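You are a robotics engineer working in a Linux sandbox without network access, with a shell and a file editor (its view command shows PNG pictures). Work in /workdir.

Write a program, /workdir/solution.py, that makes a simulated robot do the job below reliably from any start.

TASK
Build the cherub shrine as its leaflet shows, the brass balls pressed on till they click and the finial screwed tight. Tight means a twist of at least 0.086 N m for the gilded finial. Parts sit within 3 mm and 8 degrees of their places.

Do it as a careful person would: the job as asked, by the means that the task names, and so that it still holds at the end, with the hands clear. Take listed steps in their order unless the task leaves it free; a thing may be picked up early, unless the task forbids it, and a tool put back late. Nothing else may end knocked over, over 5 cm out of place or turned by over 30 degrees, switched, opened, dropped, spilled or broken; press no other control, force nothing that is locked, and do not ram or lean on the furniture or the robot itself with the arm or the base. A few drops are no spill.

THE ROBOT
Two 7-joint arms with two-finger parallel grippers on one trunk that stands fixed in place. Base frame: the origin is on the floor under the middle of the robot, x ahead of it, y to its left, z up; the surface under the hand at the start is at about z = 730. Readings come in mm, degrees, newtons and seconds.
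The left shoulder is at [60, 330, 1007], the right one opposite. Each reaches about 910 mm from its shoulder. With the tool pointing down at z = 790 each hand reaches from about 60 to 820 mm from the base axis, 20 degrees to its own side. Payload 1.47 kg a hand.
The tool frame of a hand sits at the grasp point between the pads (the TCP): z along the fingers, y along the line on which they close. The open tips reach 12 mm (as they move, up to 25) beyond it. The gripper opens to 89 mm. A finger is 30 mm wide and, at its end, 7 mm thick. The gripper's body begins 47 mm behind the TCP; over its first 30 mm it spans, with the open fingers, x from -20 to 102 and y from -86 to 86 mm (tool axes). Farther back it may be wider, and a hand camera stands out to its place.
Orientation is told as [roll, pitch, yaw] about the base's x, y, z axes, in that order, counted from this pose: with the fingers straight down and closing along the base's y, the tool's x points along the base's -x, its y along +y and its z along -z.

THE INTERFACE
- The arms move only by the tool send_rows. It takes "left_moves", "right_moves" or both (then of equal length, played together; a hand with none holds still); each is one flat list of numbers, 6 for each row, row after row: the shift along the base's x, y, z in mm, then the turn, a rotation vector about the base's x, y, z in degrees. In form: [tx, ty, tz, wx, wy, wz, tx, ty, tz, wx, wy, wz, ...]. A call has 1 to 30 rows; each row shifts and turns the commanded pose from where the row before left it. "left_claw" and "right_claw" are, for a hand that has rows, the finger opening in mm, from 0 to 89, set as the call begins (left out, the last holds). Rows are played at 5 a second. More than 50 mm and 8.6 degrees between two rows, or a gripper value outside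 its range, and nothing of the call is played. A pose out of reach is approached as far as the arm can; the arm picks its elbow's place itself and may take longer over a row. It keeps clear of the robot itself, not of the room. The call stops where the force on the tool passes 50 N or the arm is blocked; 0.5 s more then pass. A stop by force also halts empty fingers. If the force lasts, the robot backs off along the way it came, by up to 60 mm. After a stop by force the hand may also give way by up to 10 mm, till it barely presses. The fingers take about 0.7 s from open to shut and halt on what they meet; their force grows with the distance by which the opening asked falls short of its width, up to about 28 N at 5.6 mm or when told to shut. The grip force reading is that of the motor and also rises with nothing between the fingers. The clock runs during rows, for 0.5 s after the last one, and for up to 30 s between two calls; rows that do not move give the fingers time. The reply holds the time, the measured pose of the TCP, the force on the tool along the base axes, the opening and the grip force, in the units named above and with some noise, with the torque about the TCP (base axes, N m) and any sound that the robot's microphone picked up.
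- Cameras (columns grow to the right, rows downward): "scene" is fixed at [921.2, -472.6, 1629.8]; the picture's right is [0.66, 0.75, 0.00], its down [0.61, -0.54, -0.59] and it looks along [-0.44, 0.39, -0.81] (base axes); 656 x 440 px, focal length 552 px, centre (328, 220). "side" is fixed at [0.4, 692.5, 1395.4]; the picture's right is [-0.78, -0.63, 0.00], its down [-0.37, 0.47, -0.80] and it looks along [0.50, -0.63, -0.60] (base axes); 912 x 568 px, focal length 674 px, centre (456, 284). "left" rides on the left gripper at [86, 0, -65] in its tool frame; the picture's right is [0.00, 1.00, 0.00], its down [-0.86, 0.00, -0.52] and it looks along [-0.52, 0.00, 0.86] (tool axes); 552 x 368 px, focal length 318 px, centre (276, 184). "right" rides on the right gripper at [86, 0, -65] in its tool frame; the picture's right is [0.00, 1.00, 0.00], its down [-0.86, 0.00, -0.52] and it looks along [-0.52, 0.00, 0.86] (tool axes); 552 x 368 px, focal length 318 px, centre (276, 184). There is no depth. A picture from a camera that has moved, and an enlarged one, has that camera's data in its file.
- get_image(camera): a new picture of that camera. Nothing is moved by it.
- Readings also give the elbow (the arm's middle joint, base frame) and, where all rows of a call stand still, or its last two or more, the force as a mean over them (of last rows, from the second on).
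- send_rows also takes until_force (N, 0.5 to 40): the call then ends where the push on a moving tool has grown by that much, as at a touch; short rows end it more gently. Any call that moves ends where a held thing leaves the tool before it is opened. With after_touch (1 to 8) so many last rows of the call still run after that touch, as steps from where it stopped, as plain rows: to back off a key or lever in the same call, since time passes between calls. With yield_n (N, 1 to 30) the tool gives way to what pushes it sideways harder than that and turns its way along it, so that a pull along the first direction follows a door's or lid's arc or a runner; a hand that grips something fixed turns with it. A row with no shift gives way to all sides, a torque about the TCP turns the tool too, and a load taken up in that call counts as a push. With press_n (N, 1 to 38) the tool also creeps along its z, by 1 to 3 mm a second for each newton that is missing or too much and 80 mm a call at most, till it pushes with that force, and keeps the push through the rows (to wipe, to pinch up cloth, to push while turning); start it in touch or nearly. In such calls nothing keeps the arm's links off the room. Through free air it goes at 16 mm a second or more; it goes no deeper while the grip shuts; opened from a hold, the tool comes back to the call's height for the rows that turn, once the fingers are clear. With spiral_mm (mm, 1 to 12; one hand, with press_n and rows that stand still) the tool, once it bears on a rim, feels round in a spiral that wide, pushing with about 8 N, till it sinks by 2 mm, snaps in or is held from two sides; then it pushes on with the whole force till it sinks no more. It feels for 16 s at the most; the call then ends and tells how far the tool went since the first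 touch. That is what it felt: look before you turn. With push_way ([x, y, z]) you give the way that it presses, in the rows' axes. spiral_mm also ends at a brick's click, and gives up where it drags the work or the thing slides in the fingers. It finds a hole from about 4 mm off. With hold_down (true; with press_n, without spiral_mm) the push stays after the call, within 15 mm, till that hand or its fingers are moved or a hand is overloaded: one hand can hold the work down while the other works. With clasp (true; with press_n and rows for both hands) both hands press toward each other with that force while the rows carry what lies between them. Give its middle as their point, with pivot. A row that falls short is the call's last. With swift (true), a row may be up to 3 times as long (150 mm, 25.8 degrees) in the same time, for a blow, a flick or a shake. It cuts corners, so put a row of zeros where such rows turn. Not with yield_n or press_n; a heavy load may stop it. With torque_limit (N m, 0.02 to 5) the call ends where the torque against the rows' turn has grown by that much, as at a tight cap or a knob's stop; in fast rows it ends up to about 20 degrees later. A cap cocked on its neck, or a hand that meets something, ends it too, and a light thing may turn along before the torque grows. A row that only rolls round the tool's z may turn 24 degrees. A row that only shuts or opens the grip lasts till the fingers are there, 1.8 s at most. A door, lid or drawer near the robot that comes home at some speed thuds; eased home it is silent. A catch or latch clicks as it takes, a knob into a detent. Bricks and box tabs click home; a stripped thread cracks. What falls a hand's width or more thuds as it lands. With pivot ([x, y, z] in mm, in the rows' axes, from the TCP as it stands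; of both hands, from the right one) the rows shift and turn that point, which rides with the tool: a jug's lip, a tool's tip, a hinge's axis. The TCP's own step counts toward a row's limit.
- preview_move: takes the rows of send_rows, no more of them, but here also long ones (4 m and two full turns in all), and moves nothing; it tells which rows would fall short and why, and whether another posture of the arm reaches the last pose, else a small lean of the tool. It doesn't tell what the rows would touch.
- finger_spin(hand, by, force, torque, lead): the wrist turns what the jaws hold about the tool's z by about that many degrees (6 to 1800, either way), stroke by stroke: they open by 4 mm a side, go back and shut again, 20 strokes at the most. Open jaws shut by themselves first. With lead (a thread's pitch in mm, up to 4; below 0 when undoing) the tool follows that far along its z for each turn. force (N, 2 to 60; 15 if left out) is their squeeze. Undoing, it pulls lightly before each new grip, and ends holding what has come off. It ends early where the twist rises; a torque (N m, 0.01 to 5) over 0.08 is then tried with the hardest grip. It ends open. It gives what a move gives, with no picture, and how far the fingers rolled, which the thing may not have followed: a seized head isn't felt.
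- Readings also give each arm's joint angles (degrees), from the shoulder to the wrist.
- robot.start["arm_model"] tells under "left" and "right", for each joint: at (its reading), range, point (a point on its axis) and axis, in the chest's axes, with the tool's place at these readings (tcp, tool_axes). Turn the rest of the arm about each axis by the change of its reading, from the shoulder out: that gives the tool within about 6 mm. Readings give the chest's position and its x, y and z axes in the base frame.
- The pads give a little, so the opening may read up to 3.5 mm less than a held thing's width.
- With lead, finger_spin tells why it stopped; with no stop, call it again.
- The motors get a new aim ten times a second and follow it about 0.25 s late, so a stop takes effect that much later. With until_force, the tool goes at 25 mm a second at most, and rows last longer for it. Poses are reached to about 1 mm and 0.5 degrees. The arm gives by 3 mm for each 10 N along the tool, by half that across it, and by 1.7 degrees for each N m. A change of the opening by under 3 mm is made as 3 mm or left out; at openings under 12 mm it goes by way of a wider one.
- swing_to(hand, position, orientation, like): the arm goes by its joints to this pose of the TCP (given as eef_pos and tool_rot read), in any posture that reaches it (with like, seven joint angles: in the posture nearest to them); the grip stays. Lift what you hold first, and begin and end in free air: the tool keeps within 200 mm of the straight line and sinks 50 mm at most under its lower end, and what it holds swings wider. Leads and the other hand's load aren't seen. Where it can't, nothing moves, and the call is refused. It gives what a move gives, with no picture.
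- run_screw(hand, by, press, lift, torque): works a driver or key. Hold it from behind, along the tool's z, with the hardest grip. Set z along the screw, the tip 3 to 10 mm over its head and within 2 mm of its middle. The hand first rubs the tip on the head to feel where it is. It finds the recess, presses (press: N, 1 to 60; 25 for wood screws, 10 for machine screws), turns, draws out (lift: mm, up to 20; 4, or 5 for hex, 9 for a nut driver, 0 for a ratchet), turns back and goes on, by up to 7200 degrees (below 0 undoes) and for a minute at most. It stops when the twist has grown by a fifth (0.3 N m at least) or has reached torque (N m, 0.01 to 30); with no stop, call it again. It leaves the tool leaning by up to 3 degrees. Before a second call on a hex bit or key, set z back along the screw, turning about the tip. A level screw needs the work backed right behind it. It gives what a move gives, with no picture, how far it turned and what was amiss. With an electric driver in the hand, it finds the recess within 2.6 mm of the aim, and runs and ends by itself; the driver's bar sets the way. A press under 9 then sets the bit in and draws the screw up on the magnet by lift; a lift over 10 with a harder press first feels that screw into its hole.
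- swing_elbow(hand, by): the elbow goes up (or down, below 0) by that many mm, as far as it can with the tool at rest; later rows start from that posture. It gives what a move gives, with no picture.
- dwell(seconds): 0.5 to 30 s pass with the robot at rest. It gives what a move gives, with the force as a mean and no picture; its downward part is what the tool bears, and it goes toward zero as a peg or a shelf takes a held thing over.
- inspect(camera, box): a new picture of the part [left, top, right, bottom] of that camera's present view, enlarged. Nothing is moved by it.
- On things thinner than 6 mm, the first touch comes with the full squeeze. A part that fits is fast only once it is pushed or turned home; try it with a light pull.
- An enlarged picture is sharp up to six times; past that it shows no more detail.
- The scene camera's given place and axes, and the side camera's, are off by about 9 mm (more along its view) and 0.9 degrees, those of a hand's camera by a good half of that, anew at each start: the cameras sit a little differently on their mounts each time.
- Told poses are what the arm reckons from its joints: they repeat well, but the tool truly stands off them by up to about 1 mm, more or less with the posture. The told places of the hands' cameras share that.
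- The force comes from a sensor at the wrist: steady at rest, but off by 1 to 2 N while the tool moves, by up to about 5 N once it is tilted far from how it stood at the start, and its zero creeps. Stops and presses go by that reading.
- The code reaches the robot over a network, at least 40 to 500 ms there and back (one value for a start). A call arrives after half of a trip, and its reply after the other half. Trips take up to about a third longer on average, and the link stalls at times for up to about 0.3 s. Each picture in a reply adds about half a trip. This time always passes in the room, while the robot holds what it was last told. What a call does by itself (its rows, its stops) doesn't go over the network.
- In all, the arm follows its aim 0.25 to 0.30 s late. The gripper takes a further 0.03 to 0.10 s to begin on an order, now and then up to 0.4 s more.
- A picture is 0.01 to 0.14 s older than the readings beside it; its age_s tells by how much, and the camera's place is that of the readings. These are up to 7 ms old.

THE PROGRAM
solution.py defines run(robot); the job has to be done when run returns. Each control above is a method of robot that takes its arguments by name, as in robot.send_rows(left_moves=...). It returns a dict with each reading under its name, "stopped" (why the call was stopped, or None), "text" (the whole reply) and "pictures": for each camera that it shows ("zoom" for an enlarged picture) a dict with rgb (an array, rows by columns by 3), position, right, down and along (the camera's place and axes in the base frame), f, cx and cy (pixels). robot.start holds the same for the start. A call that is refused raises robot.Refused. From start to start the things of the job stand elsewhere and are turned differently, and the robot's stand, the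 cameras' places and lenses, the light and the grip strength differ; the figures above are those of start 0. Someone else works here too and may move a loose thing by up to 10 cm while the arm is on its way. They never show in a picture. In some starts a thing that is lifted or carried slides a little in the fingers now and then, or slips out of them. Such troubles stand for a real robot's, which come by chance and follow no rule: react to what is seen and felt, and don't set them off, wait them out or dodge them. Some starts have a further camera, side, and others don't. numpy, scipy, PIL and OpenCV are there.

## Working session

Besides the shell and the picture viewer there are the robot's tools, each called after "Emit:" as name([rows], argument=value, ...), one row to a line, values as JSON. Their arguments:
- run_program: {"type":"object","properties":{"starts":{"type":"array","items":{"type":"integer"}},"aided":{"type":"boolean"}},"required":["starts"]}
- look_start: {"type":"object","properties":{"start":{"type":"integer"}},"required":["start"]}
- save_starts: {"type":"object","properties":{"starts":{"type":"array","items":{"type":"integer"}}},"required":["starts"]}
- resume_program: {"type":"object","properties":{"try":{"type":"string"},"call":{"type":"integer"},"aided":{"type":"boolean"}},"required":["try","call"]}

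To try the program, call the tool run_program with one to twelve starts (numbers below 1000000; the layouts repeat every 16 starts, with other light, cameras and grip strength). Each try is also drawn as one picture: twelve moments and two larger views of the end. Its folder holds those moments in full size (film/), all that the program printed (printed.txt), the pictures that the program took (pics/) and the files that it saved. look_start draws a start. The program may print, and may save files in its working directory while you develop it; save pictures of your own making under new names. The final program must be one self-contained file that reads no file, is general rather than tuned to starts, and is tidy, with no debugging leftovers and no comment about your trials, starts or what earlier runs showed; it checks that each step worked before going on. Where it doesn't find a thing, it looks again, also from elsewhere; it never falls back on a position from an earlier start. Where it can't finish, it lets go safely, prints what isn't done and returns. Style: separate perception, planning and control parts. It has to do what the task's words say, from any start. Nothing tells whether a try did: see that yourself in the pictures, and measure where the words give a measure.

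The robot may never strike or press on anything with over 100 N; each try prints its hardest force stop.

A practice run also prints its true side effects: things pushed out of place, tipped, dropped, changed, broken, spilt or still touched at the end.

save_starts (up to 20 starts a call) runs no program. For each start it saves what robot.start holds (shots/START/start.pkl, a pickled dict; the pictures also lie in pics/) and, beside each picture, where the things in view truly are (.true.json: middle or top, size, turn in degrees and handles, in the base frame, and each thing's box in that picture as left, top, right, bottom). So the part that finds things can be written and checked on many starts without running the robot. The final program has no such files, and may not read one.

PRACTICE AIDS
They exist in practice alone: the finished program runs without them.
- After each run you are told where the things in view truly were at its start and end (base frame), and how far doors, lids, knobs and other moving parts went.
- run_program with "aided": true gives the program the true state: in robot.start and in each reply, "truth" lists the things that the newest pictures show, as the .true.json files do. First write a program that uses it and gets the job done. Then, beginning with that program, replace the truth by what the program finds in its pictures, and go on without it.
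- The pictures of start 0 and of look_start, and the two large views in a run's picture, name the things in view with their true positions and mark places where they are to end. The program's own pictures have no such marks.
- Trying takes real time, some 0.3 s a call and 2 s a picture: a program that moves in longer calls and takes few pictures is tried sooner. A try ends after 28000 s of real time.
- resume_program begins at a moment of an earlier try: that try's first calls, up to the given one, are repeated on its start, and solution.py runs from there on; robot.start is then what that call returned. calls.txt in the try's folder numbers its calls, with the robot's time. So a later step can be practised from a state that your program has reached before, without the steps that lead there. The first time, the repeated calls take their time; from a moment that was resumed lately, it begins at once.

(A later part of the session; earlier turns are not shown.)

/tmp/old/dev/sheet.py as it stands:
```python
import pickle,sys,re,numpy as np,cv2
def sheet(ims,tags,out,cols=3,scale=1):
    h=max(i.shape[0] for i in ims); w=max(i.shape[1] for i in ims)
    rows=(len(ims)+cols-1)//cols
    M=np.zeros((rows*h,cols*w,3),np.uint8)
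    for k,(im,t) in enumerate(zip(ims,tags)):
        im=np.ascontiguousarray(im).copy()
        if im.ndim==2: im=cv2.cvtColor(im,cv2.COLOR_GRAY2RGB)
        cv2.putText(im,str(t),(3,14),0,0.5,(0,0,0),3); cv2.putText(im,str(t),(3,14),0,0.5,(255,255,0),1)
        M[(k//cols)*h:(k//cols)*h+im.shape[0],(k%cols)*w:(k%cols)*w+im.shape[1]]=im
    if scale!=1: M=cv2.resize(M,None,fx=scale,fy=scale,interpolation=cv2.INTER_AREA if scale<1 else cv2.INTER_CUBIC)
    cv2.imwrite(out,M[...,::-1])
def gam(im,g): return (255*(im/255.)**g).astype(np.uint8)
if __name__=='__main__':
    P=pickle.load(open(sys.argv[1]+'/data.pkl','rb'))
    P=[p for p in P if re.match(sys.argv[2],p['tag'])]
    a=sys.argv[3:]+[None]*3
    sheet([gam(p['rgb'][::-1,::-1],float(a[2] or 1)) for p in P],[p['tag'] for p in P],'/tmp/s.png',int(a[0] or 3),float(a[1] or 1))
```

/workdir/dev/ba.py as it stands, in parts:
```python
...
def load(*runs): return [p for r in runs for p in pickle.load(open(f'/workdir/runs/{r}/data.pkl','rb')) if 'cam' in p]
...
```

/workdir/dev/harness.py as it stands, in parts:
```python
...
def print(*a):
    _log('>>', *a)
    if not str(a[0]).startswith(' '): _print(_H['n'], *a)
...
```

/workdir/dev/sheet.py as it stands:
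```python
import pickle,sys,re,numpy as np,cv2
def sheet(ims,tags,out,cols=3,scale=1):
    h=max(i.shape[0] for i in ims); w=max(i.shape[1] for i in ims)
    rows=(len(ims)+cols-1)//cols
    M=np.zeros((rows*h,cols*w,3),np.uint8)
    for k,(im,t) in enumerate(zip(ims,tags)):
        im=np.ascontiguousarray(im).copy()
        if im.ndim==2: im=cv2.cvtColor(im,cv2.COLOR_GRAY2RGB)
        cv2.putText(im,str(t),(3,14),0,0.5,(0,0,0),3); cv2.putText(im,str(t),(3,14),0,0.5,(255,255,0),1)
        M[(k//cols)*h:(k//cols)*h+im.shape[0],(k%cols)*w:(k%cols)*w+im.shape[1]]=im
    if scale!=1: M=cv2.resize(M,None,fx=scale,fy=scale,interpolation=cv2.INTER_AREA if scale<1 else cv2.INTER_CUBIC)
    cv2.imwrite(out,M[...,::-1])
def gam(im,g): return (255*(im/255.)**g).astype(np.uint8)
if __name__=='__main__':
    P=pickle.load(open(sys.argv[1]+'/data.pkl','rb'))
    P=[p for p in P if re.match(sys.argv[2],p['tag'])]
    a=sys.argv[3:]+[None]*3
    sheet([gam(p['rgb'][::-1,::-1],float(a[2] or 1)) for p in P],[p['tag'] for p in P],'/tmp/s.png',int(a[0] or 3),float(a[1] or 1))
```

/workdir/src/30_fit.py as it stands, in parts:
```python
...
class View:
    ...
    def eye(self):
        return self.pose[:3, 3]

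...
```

View /tmp/s.png

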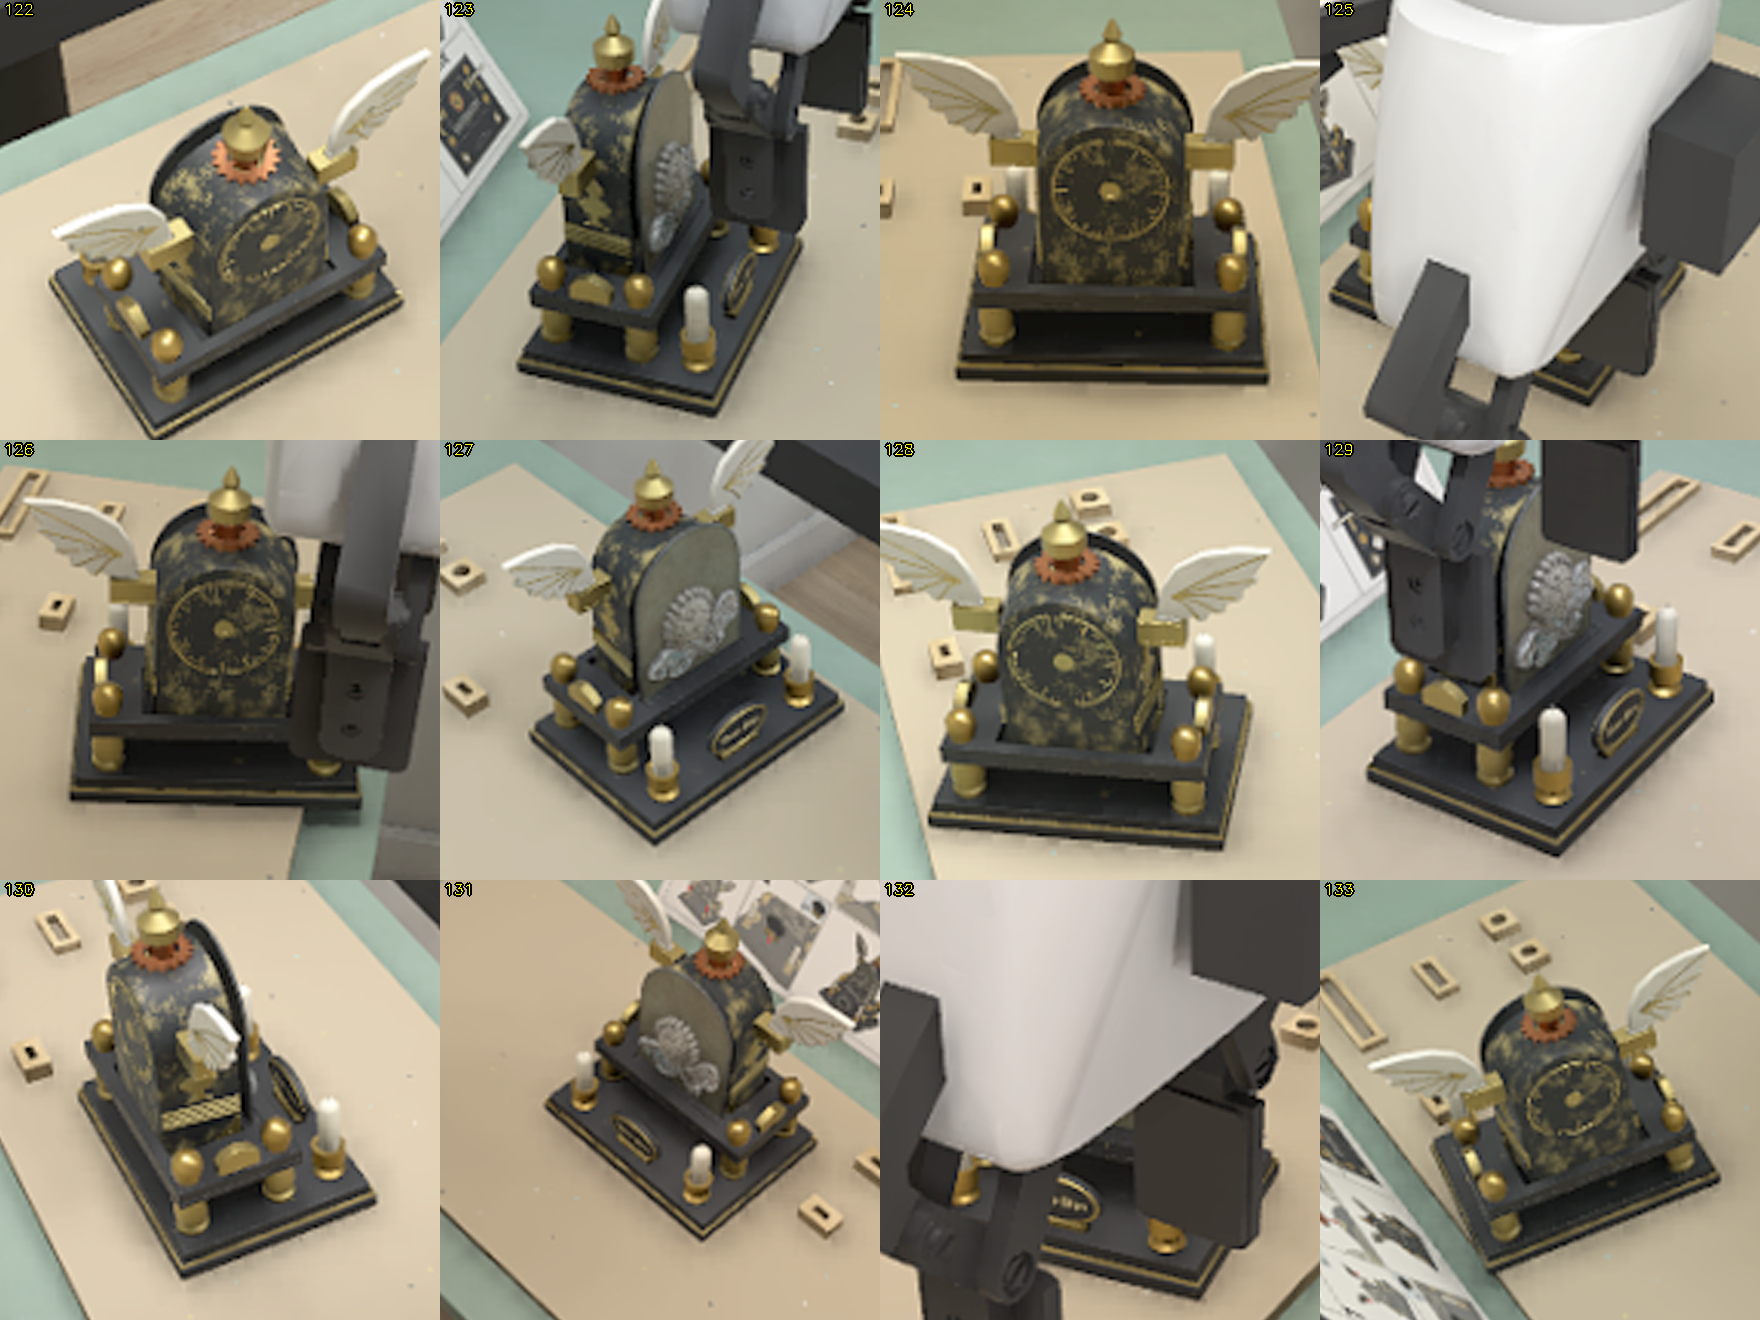

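```bash
cd /workdir; for s in 122 126; do tail -n 260 runs/061_start$s/calls.txt | awk '{printf "%s:%s ", $1, substr($4,1,3)} END {print ""}' | sed 's/ [0-9]*:sen/ ./g; s/ [0-9]*:dwe//g; s/ [0-9]*:swi/ s/g'; ls runs/061_start$s/pics | grep png | sort -n | tail -42 | tr '\n' ' '; echo; done; cd dev; python3 - <<'P'
import cv2, glob, os
from sheet import sheet, gam
ims=[];tags=[]
for s in (125,132):
    fs=sorted(glob.glob(f'/workdir/runs/061_start{s}/pics/*.png'),key=lambda f:int(os.path.basename(f).split('_')[0]))
    fs=[f for f in fs if 'zoom' not in f][-3:]
    for f in fs: ims.append(gam(cv2.imread(f)[...,::-1],.6)); tags.append(f'{s} '+os.path.basename(f))
sheet(ims,tags,'/tmp/s.png',3,1)
P
```

```text
775:sen 776:ins s s . 781:ins . . . . s 788:get 789:ins s s . 794:ins . . . . . . . . . . . . . . . . . . . . . . . . . . . . . . . . . . . . . . . . . . . . . . . . . . . s s 849:get 850:ins s s . 855:ins . . . . . . . . . . . . . . . . . . . . . . . . . . . . . . . . . . . . . . . . . . . . s s s 904:get 905:ins s s . 910:ins . . . . . . . . . . . . . . . . . . . . . . . . . . . . . . . . . . . . . . . . . . . . . . s s 960:ins . . . . s . 968:get s . 972:get s . 976:get s 979:ins s 982:ins s 985:ins s s s . 991:ins . . . . s s 999:get 1000:ins s . 1004:ins . . . . . . . . . . . . . . . . . . . . . . . . . . . 1032:ins s s 
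749_zoom.png 752_zoom.png 758_zoom.png 763_zoom.png 773_right.png 774_zoom.png 777_zoom.png 789_zoom.png 795_zoom.png 803_left.png 804_zoom.png 805_zoom.png 808_zoom.png 813_zoom.png 818_zoom.png 827_right.png 828_zoom.png 829_zoom.png 832_zoom.png 837_zoom.png 842_zoom.png 849_right.png 850_zoom.png 855_zoom.png 911_right.png 912_zoom.png 917_zoom.png 967_right.png 968_zoom.png 973_zoom.png 1024_zoom.png 1032_right.png 1036_right.png 1040_right.png 1043_zoom.png 1046_zoom.png 1049_zoom.png 1055_zoom.png 1064_left.png 1065_zoom.png 1069_zoom.png 1097_zoom.png 
601:sen . . . . . . . . . . . . . . . . . . . . . . . . . . . . . . . . . . . . . . . . . . s s s 648:ins . . . . s 655:ins . . . . s s 663:get 664:ins s . 668:ins . . . . . . . . . . . . . . . . . . . . . . . . . . . . . . . . . . . . . . . . . . . . . . . . . . . . . . s s s 727:ins . . . . s 734:ins . . . . s s 742:get 743:ins s . 747:ins . . . . . . . . . . . . . . . . . . . . . . . . . . . . . . . . . . . . . . . . . . . . s s s 796:ins . . . . s . 804:get s . 808:get s . 812:get s 815:ins s 818:ins s 821:ins s . 825:ins . . . . s s 833:get 834:ins s . 838:ins . . . . . . . . . . . . . . . . . . . 858:ins s s 
566_right.png 567_zoom.png 570_zoom.png 577_zoom.png 583_zoom.png 591_left.png 592_zoom.png 593_zoom.png 596_zoom.png 601_zoom.png 607_zoom.png 615_right.png 616_zoom.png 617_zoom.png 620_zoom.png 627_zoom.png 634_zoom.png 641_left.png 642_zoom.png 646_zoom.png 702_zoom.png 709_zoom.png 718_left.png 719_zoom.png 723_zoom.png 783_zoom.png 790_zoom.png 798_left.png 799_zoom.png 803_zoom.png 853_zoom.png 861_left.png 865_left.png 870_left.png 873_zoom.png 876_zoom.png 879_zoom.png 883_zoom.png 891_left.png 892_zoom.png 896_zoom.png 916_zoom.png 
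```

View /tmp/s.png

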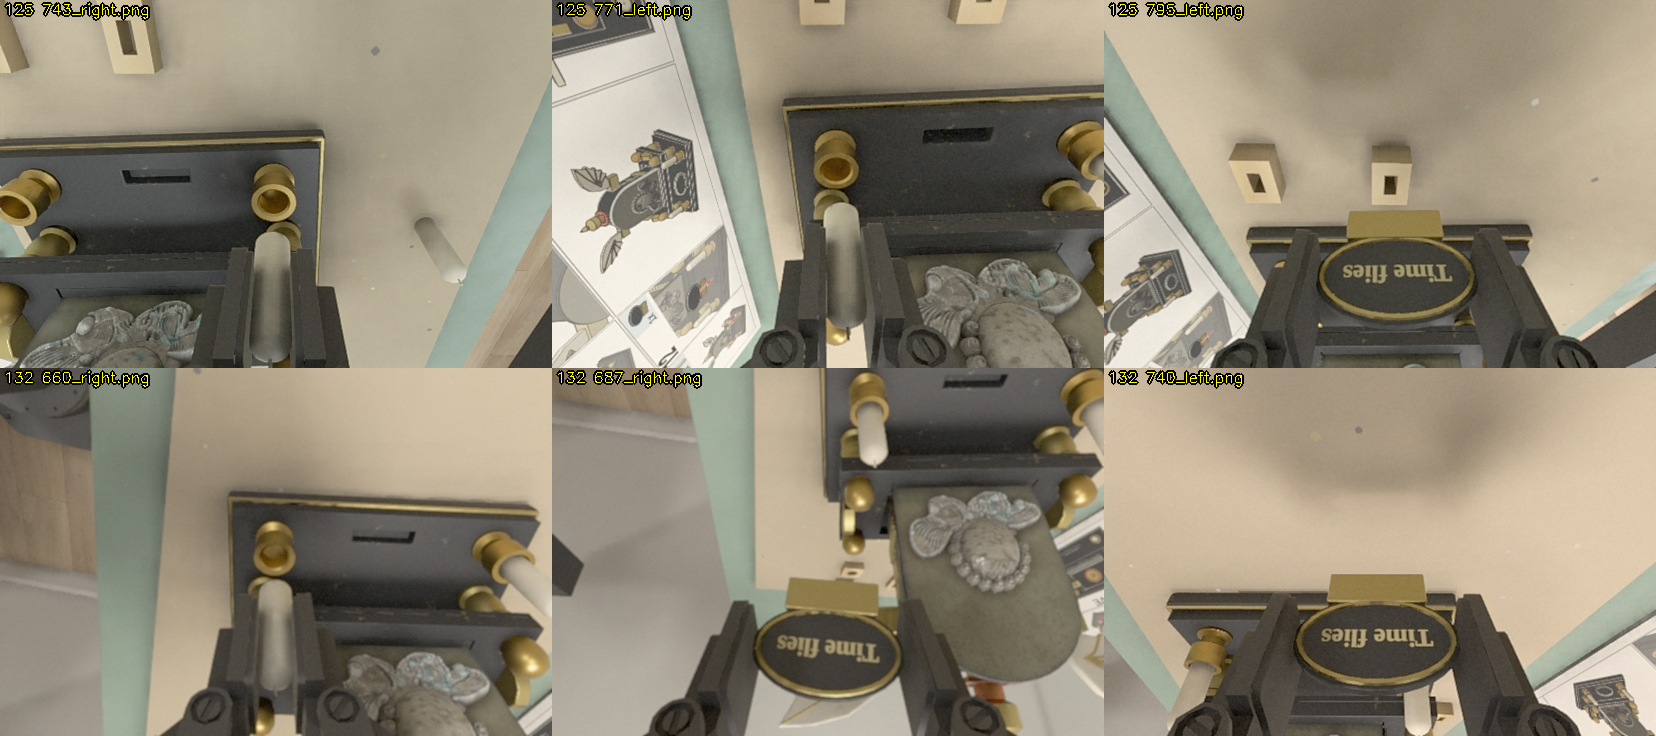

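```bash
cd /workdir/dev; python3 - <<'P'
import cv2, glob, json, numpy as np
from sheet import sheet, gam
ims=[];tags=[]
for s,p in {125:(536,27),132:(620,-19)}.items():
    d=f'/workdir/runs/061_start{s}'; f=sorted(glob.glob(d+'/film/*'))[-2]; im=cv2.imread(f)[...,::-1]; c=json.load(open(d+'/pics/000_scene.json'))
    v=np.array([*p,850])-c['position']; u=np.array([v@c['right'],v@c['down']])/(v@c['along'])*c['f']+(c['cx'],c['cy'])
    k=im.shape[1]/(2*c['cx']); u*=k; m=2.2/k
    ims.append(gam(cv2.warpAffine(im,np.c_[m*np.eye(2),(276,184)-m*u],(552,368),flags=cv2.INTER_CUBIC),.7)); tags.append(f'{s} {f[-12:]}')
for s,n in [(122,'849_right'),(122,'855_zoom'),(122,'973_zoom'),(122,'1069_zoom'),(126,'646_zoom'),(126,'803_zoom'),(126,'896_zoom')]:
    ims.append(gam(cv2.imread(f'/workdir/runs/061_start{s}/pics/{n}.png')[...,::-1],.55)); tags.append(f'{s} {n}')
sheet(ims,tags,'/tmp/s.png',3,1)
P
```

```text
(no output)
```

View /tmp/s.png

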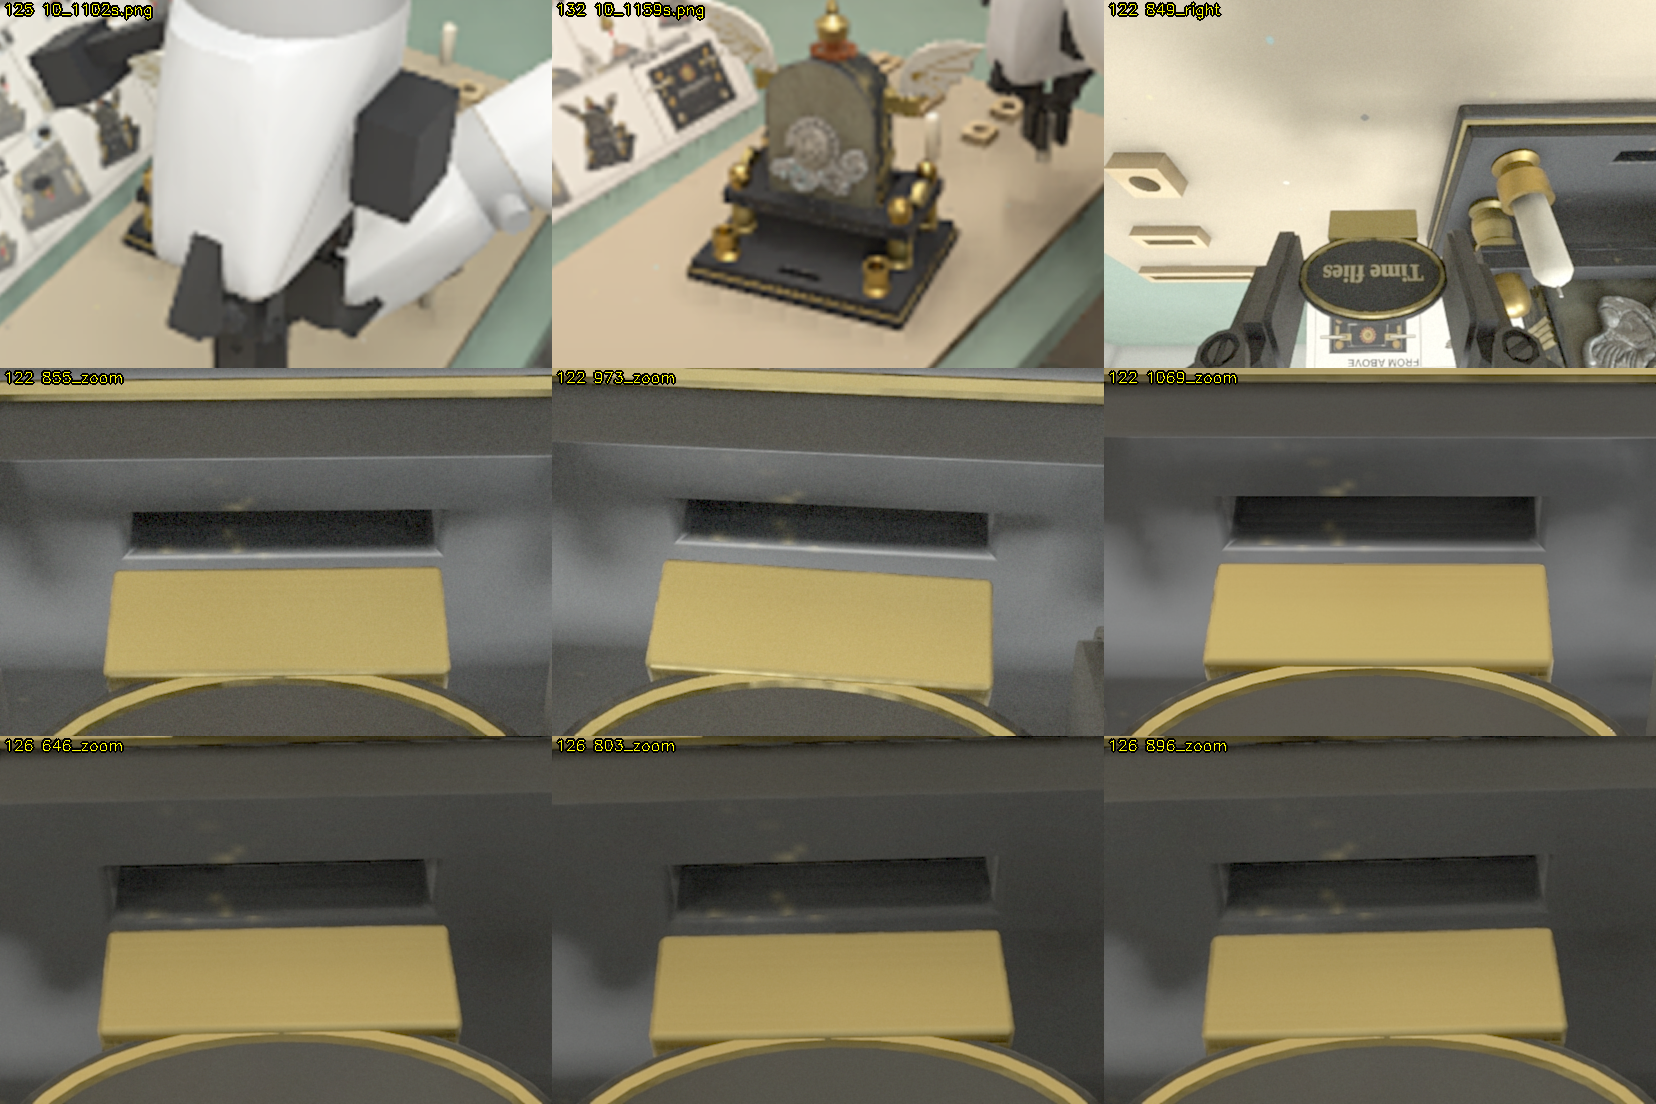

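```bash
cd /workdir; for f in runs/054*/log.txt runs/060*/log.txt runs/053*/log.txt; do echo $f; grep "peck medallion" $f | cut -c18-70 | head -8; done; cd dev; python3 - <<'P'
import cv2, glob, json, numpy as np, os
from sheet import sheet, gam
d='/workdir/runs/061_start125'; out=[]
for f in glob.glob(d+'/pics/*.json'):
    n=int(os.path.basename(f).split('_')[0]); c=json.load(open(f))
    v=np.array([534,54,945])-c['position']; z=v@c['along']; u=np.array([v@c['right'],v@c['down']])/z*c['f']+(c['cx'],c['cy'])
    if n>600 and z>0 and 0<u[0]<552 and 0<u[1]<368: out.append((n,os.path.basename(f),u.round()))
print(sorted(out,key=lambda x:x[0]))
P
ls ../runs/061_start125/film
```

```text
runs/054_start16/log.txt
 IN [-0.18 -0.36 -0.28  0.04  0.04  0.07]
runs/054_start17/log.txt
 rim [-0.14 -0.13 -8.01 -0.15 -0.08 -0.03]
 IN [-0.54 -0.13 -0.01  0.34  0.03 -0.03]
runs/054_start18/log.txt
 IN [-0.31  0.06  0.17 -0.21 -0.01 -0.04]
runs/054_start20/log.txt
 IN [-0.24  0.71  0.36  0.31 -0.05  0.22]
runs/054_start21/log.txt
 IN [-0.06  0.52  0.4  -0.04  0.19  0.01]
runs/054_start22/log.txt
 IN [-0.82 -0.39  0.66  0.15  0.08 -0.14]
runs/054_start24/log.txt
 rim [ 0.5  -0.16 -8.31  0.15  0.1   0.21]
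 IN [-0.2  -0.16 -0.81  0.15  0.2   0.01]
runs/054_start25/log.txt
runs/060_start117/log.txt
 IN [ 0.06 -0.03  0.08  0.05 -0.03  0.1 ]
runs/053_start100/log.txt
 IN [ 0.42 -0.23  0.17  0.06  0.12 -0.16]
runs/053_start101/log.txt
 rim [-0.06 -0.51 -8.04  0.12  0.21  0.08]
 rim [-0.06 -0.61 -8.54 -0.25 -0.13 -0.01]
 rim [ 0.04 -0.71 -8.34  0.16 -0.1   0.02]
 IN [-0.36  0.29 -0.94 -0.11  0.05  0.04]
runs/053_start102/log.txt
 rim [-0.48  0.15 -8.17  0.19 -0.14  0.36]
 rim [-0.08 -0.15 -7.77  0.2  -0.14 -0.04]
 rim [-0.08 -0.35 -7.87 -0.2   0.17 -0.14]
 IN [ 0.42  0.15  0.63 -0.2   0.17 -0.14]
runs/053_start103/log.txt
 IN [-0.13 -0.33 -0.17  0.19  0.04  0.31]
runs/053_start104/log.txt
 IN [ 0.05  0.16 -0.1   0.03  0.21 -0.14]
runs/053_start105/log.txt
 IN [-0.15 -0.16  0.84 -0.08  0.02 -0.18]
runs/053_start106/log.txt
 IN [ 0.18 -0.72 -0.59 -0.2   0.21 -0.04]
runs/053_start107/log.txt
 rim [  0.6   -0.06 -10.1   -0.12   0.17  -0.35]
 rim [ 2.1  -0.56 -9.6  -0.12  0.17  0.15]
 rim [  0.7    0.04 -10.1   -0.02  -0.03  -0.12]
 rim [ 2.3   0.54 -9.4  -0.12  0.17  0.05]
 rim [ -0.3    0.44 -10.3    0.07  -0.23   0.1 ]
 rim [ 2.   -0.26 -7.8  -0.12  0.17  0.15]
 rim [ -1.2    0.74 -10.4   -0.02  -0.03  -0.12]
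 rim [ 1.    0.04 -9.5  -0.02 -0.03 -0.12]
runs/053_start108/log.txt
 IN [-0.03  0.17 -0.31  0.04 -0.32 -0.29]
runs/053_start109/log.txt
 IN [ 0.02 -0.08  0.35  0.08 -0.06 -0.13]
runs/053_start98/log.txt
 rim [-0.09 -0.33 -8.83 -0.02 -0.06  0.34]
 rim [-0.69  0.07 -8.73 -0.02 -0.06 -0.06]
 rim [-0.79 -0.33 -9.03 -0.02 -0.06 -0.06]
 IN [ 0.41 -0.13 -0.53 -0.11 -0.06 -0.09]
runs/053_start99/log.txt
 rim [-0.11  0.2  -8.54  0.14  0.08 -0.23]
 rim [-0.61 -0.3  -9.24 -0.35 -0.02  0.26]
 rim [ 0.09 -0.4  -8.44  0.34 -0.21 -0.18]
 rim [-0.01 -0.1  -9.14 -0.44 -0.02 -0.26]
 rim [-0.41 -0.1  -8.34 -0.06  0.28 -0.17]
 rim [-0.31 -0.4  -9.14 -0.05 -0.12  0.03]
 rim [ 0.99  1.2  -9.34  0.33  0.18  0.02]
 rim [-0.71 -0.2  -9.34 -0.05 -0.02  0.03]
[(602, '602_left.json', array([274., 207.])), (603, '603_zoom.json', array([229.,  75.])), (604, '604_zoom.json', array([240., 207.])), (607, '607_zoom.json', array([231., 188.])), (612, '612_zoom.json', array([234., 272.])), (640, '640_left.json', array([277., 207.])), (641, '641_zoom.json', array([240.,  18.])), (642, '642_zoom.json', array([244., 202.])), (645, '645_zoom.json', array([238., 178.]))]
00_0s.png
01_38s.png
02_106s.png
03_152s.png
04_229s.png
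05_318s.png
06_395s.png
07_547s.png
08_749s.png
09_931s.png
10_1102s.png
11_1265s.png
```

View /workdir/runs/061_start125/film.png

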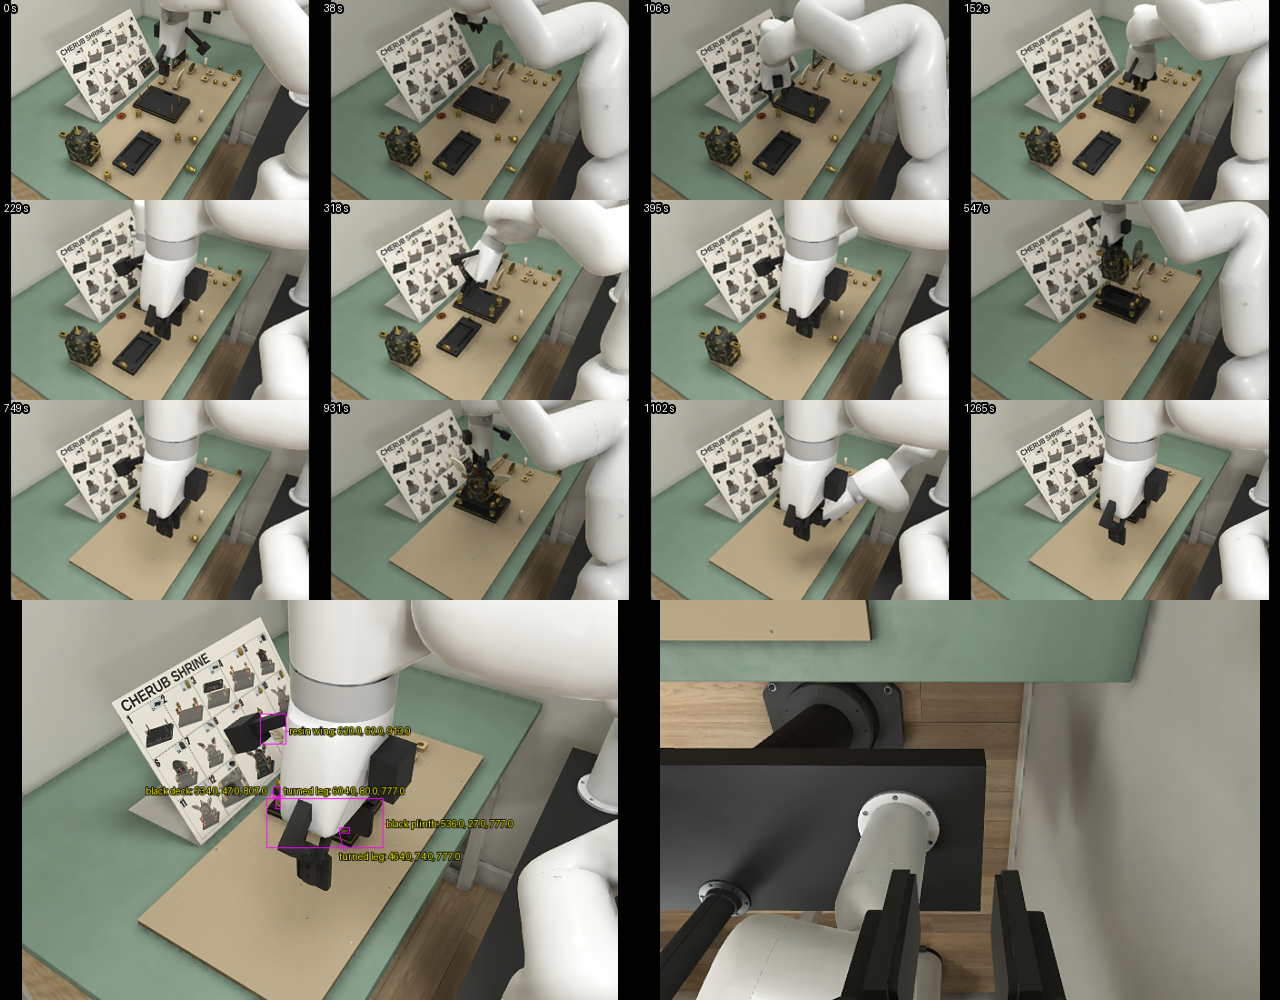

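```bash
cd /workdir; md5sum solution.py bak/final_061.py
```

```text
3b2572bdca6667bd19b25f20df380442  solution.py
3b2572bdca6667bd19b25f20df380442  bak/final_061.py
```

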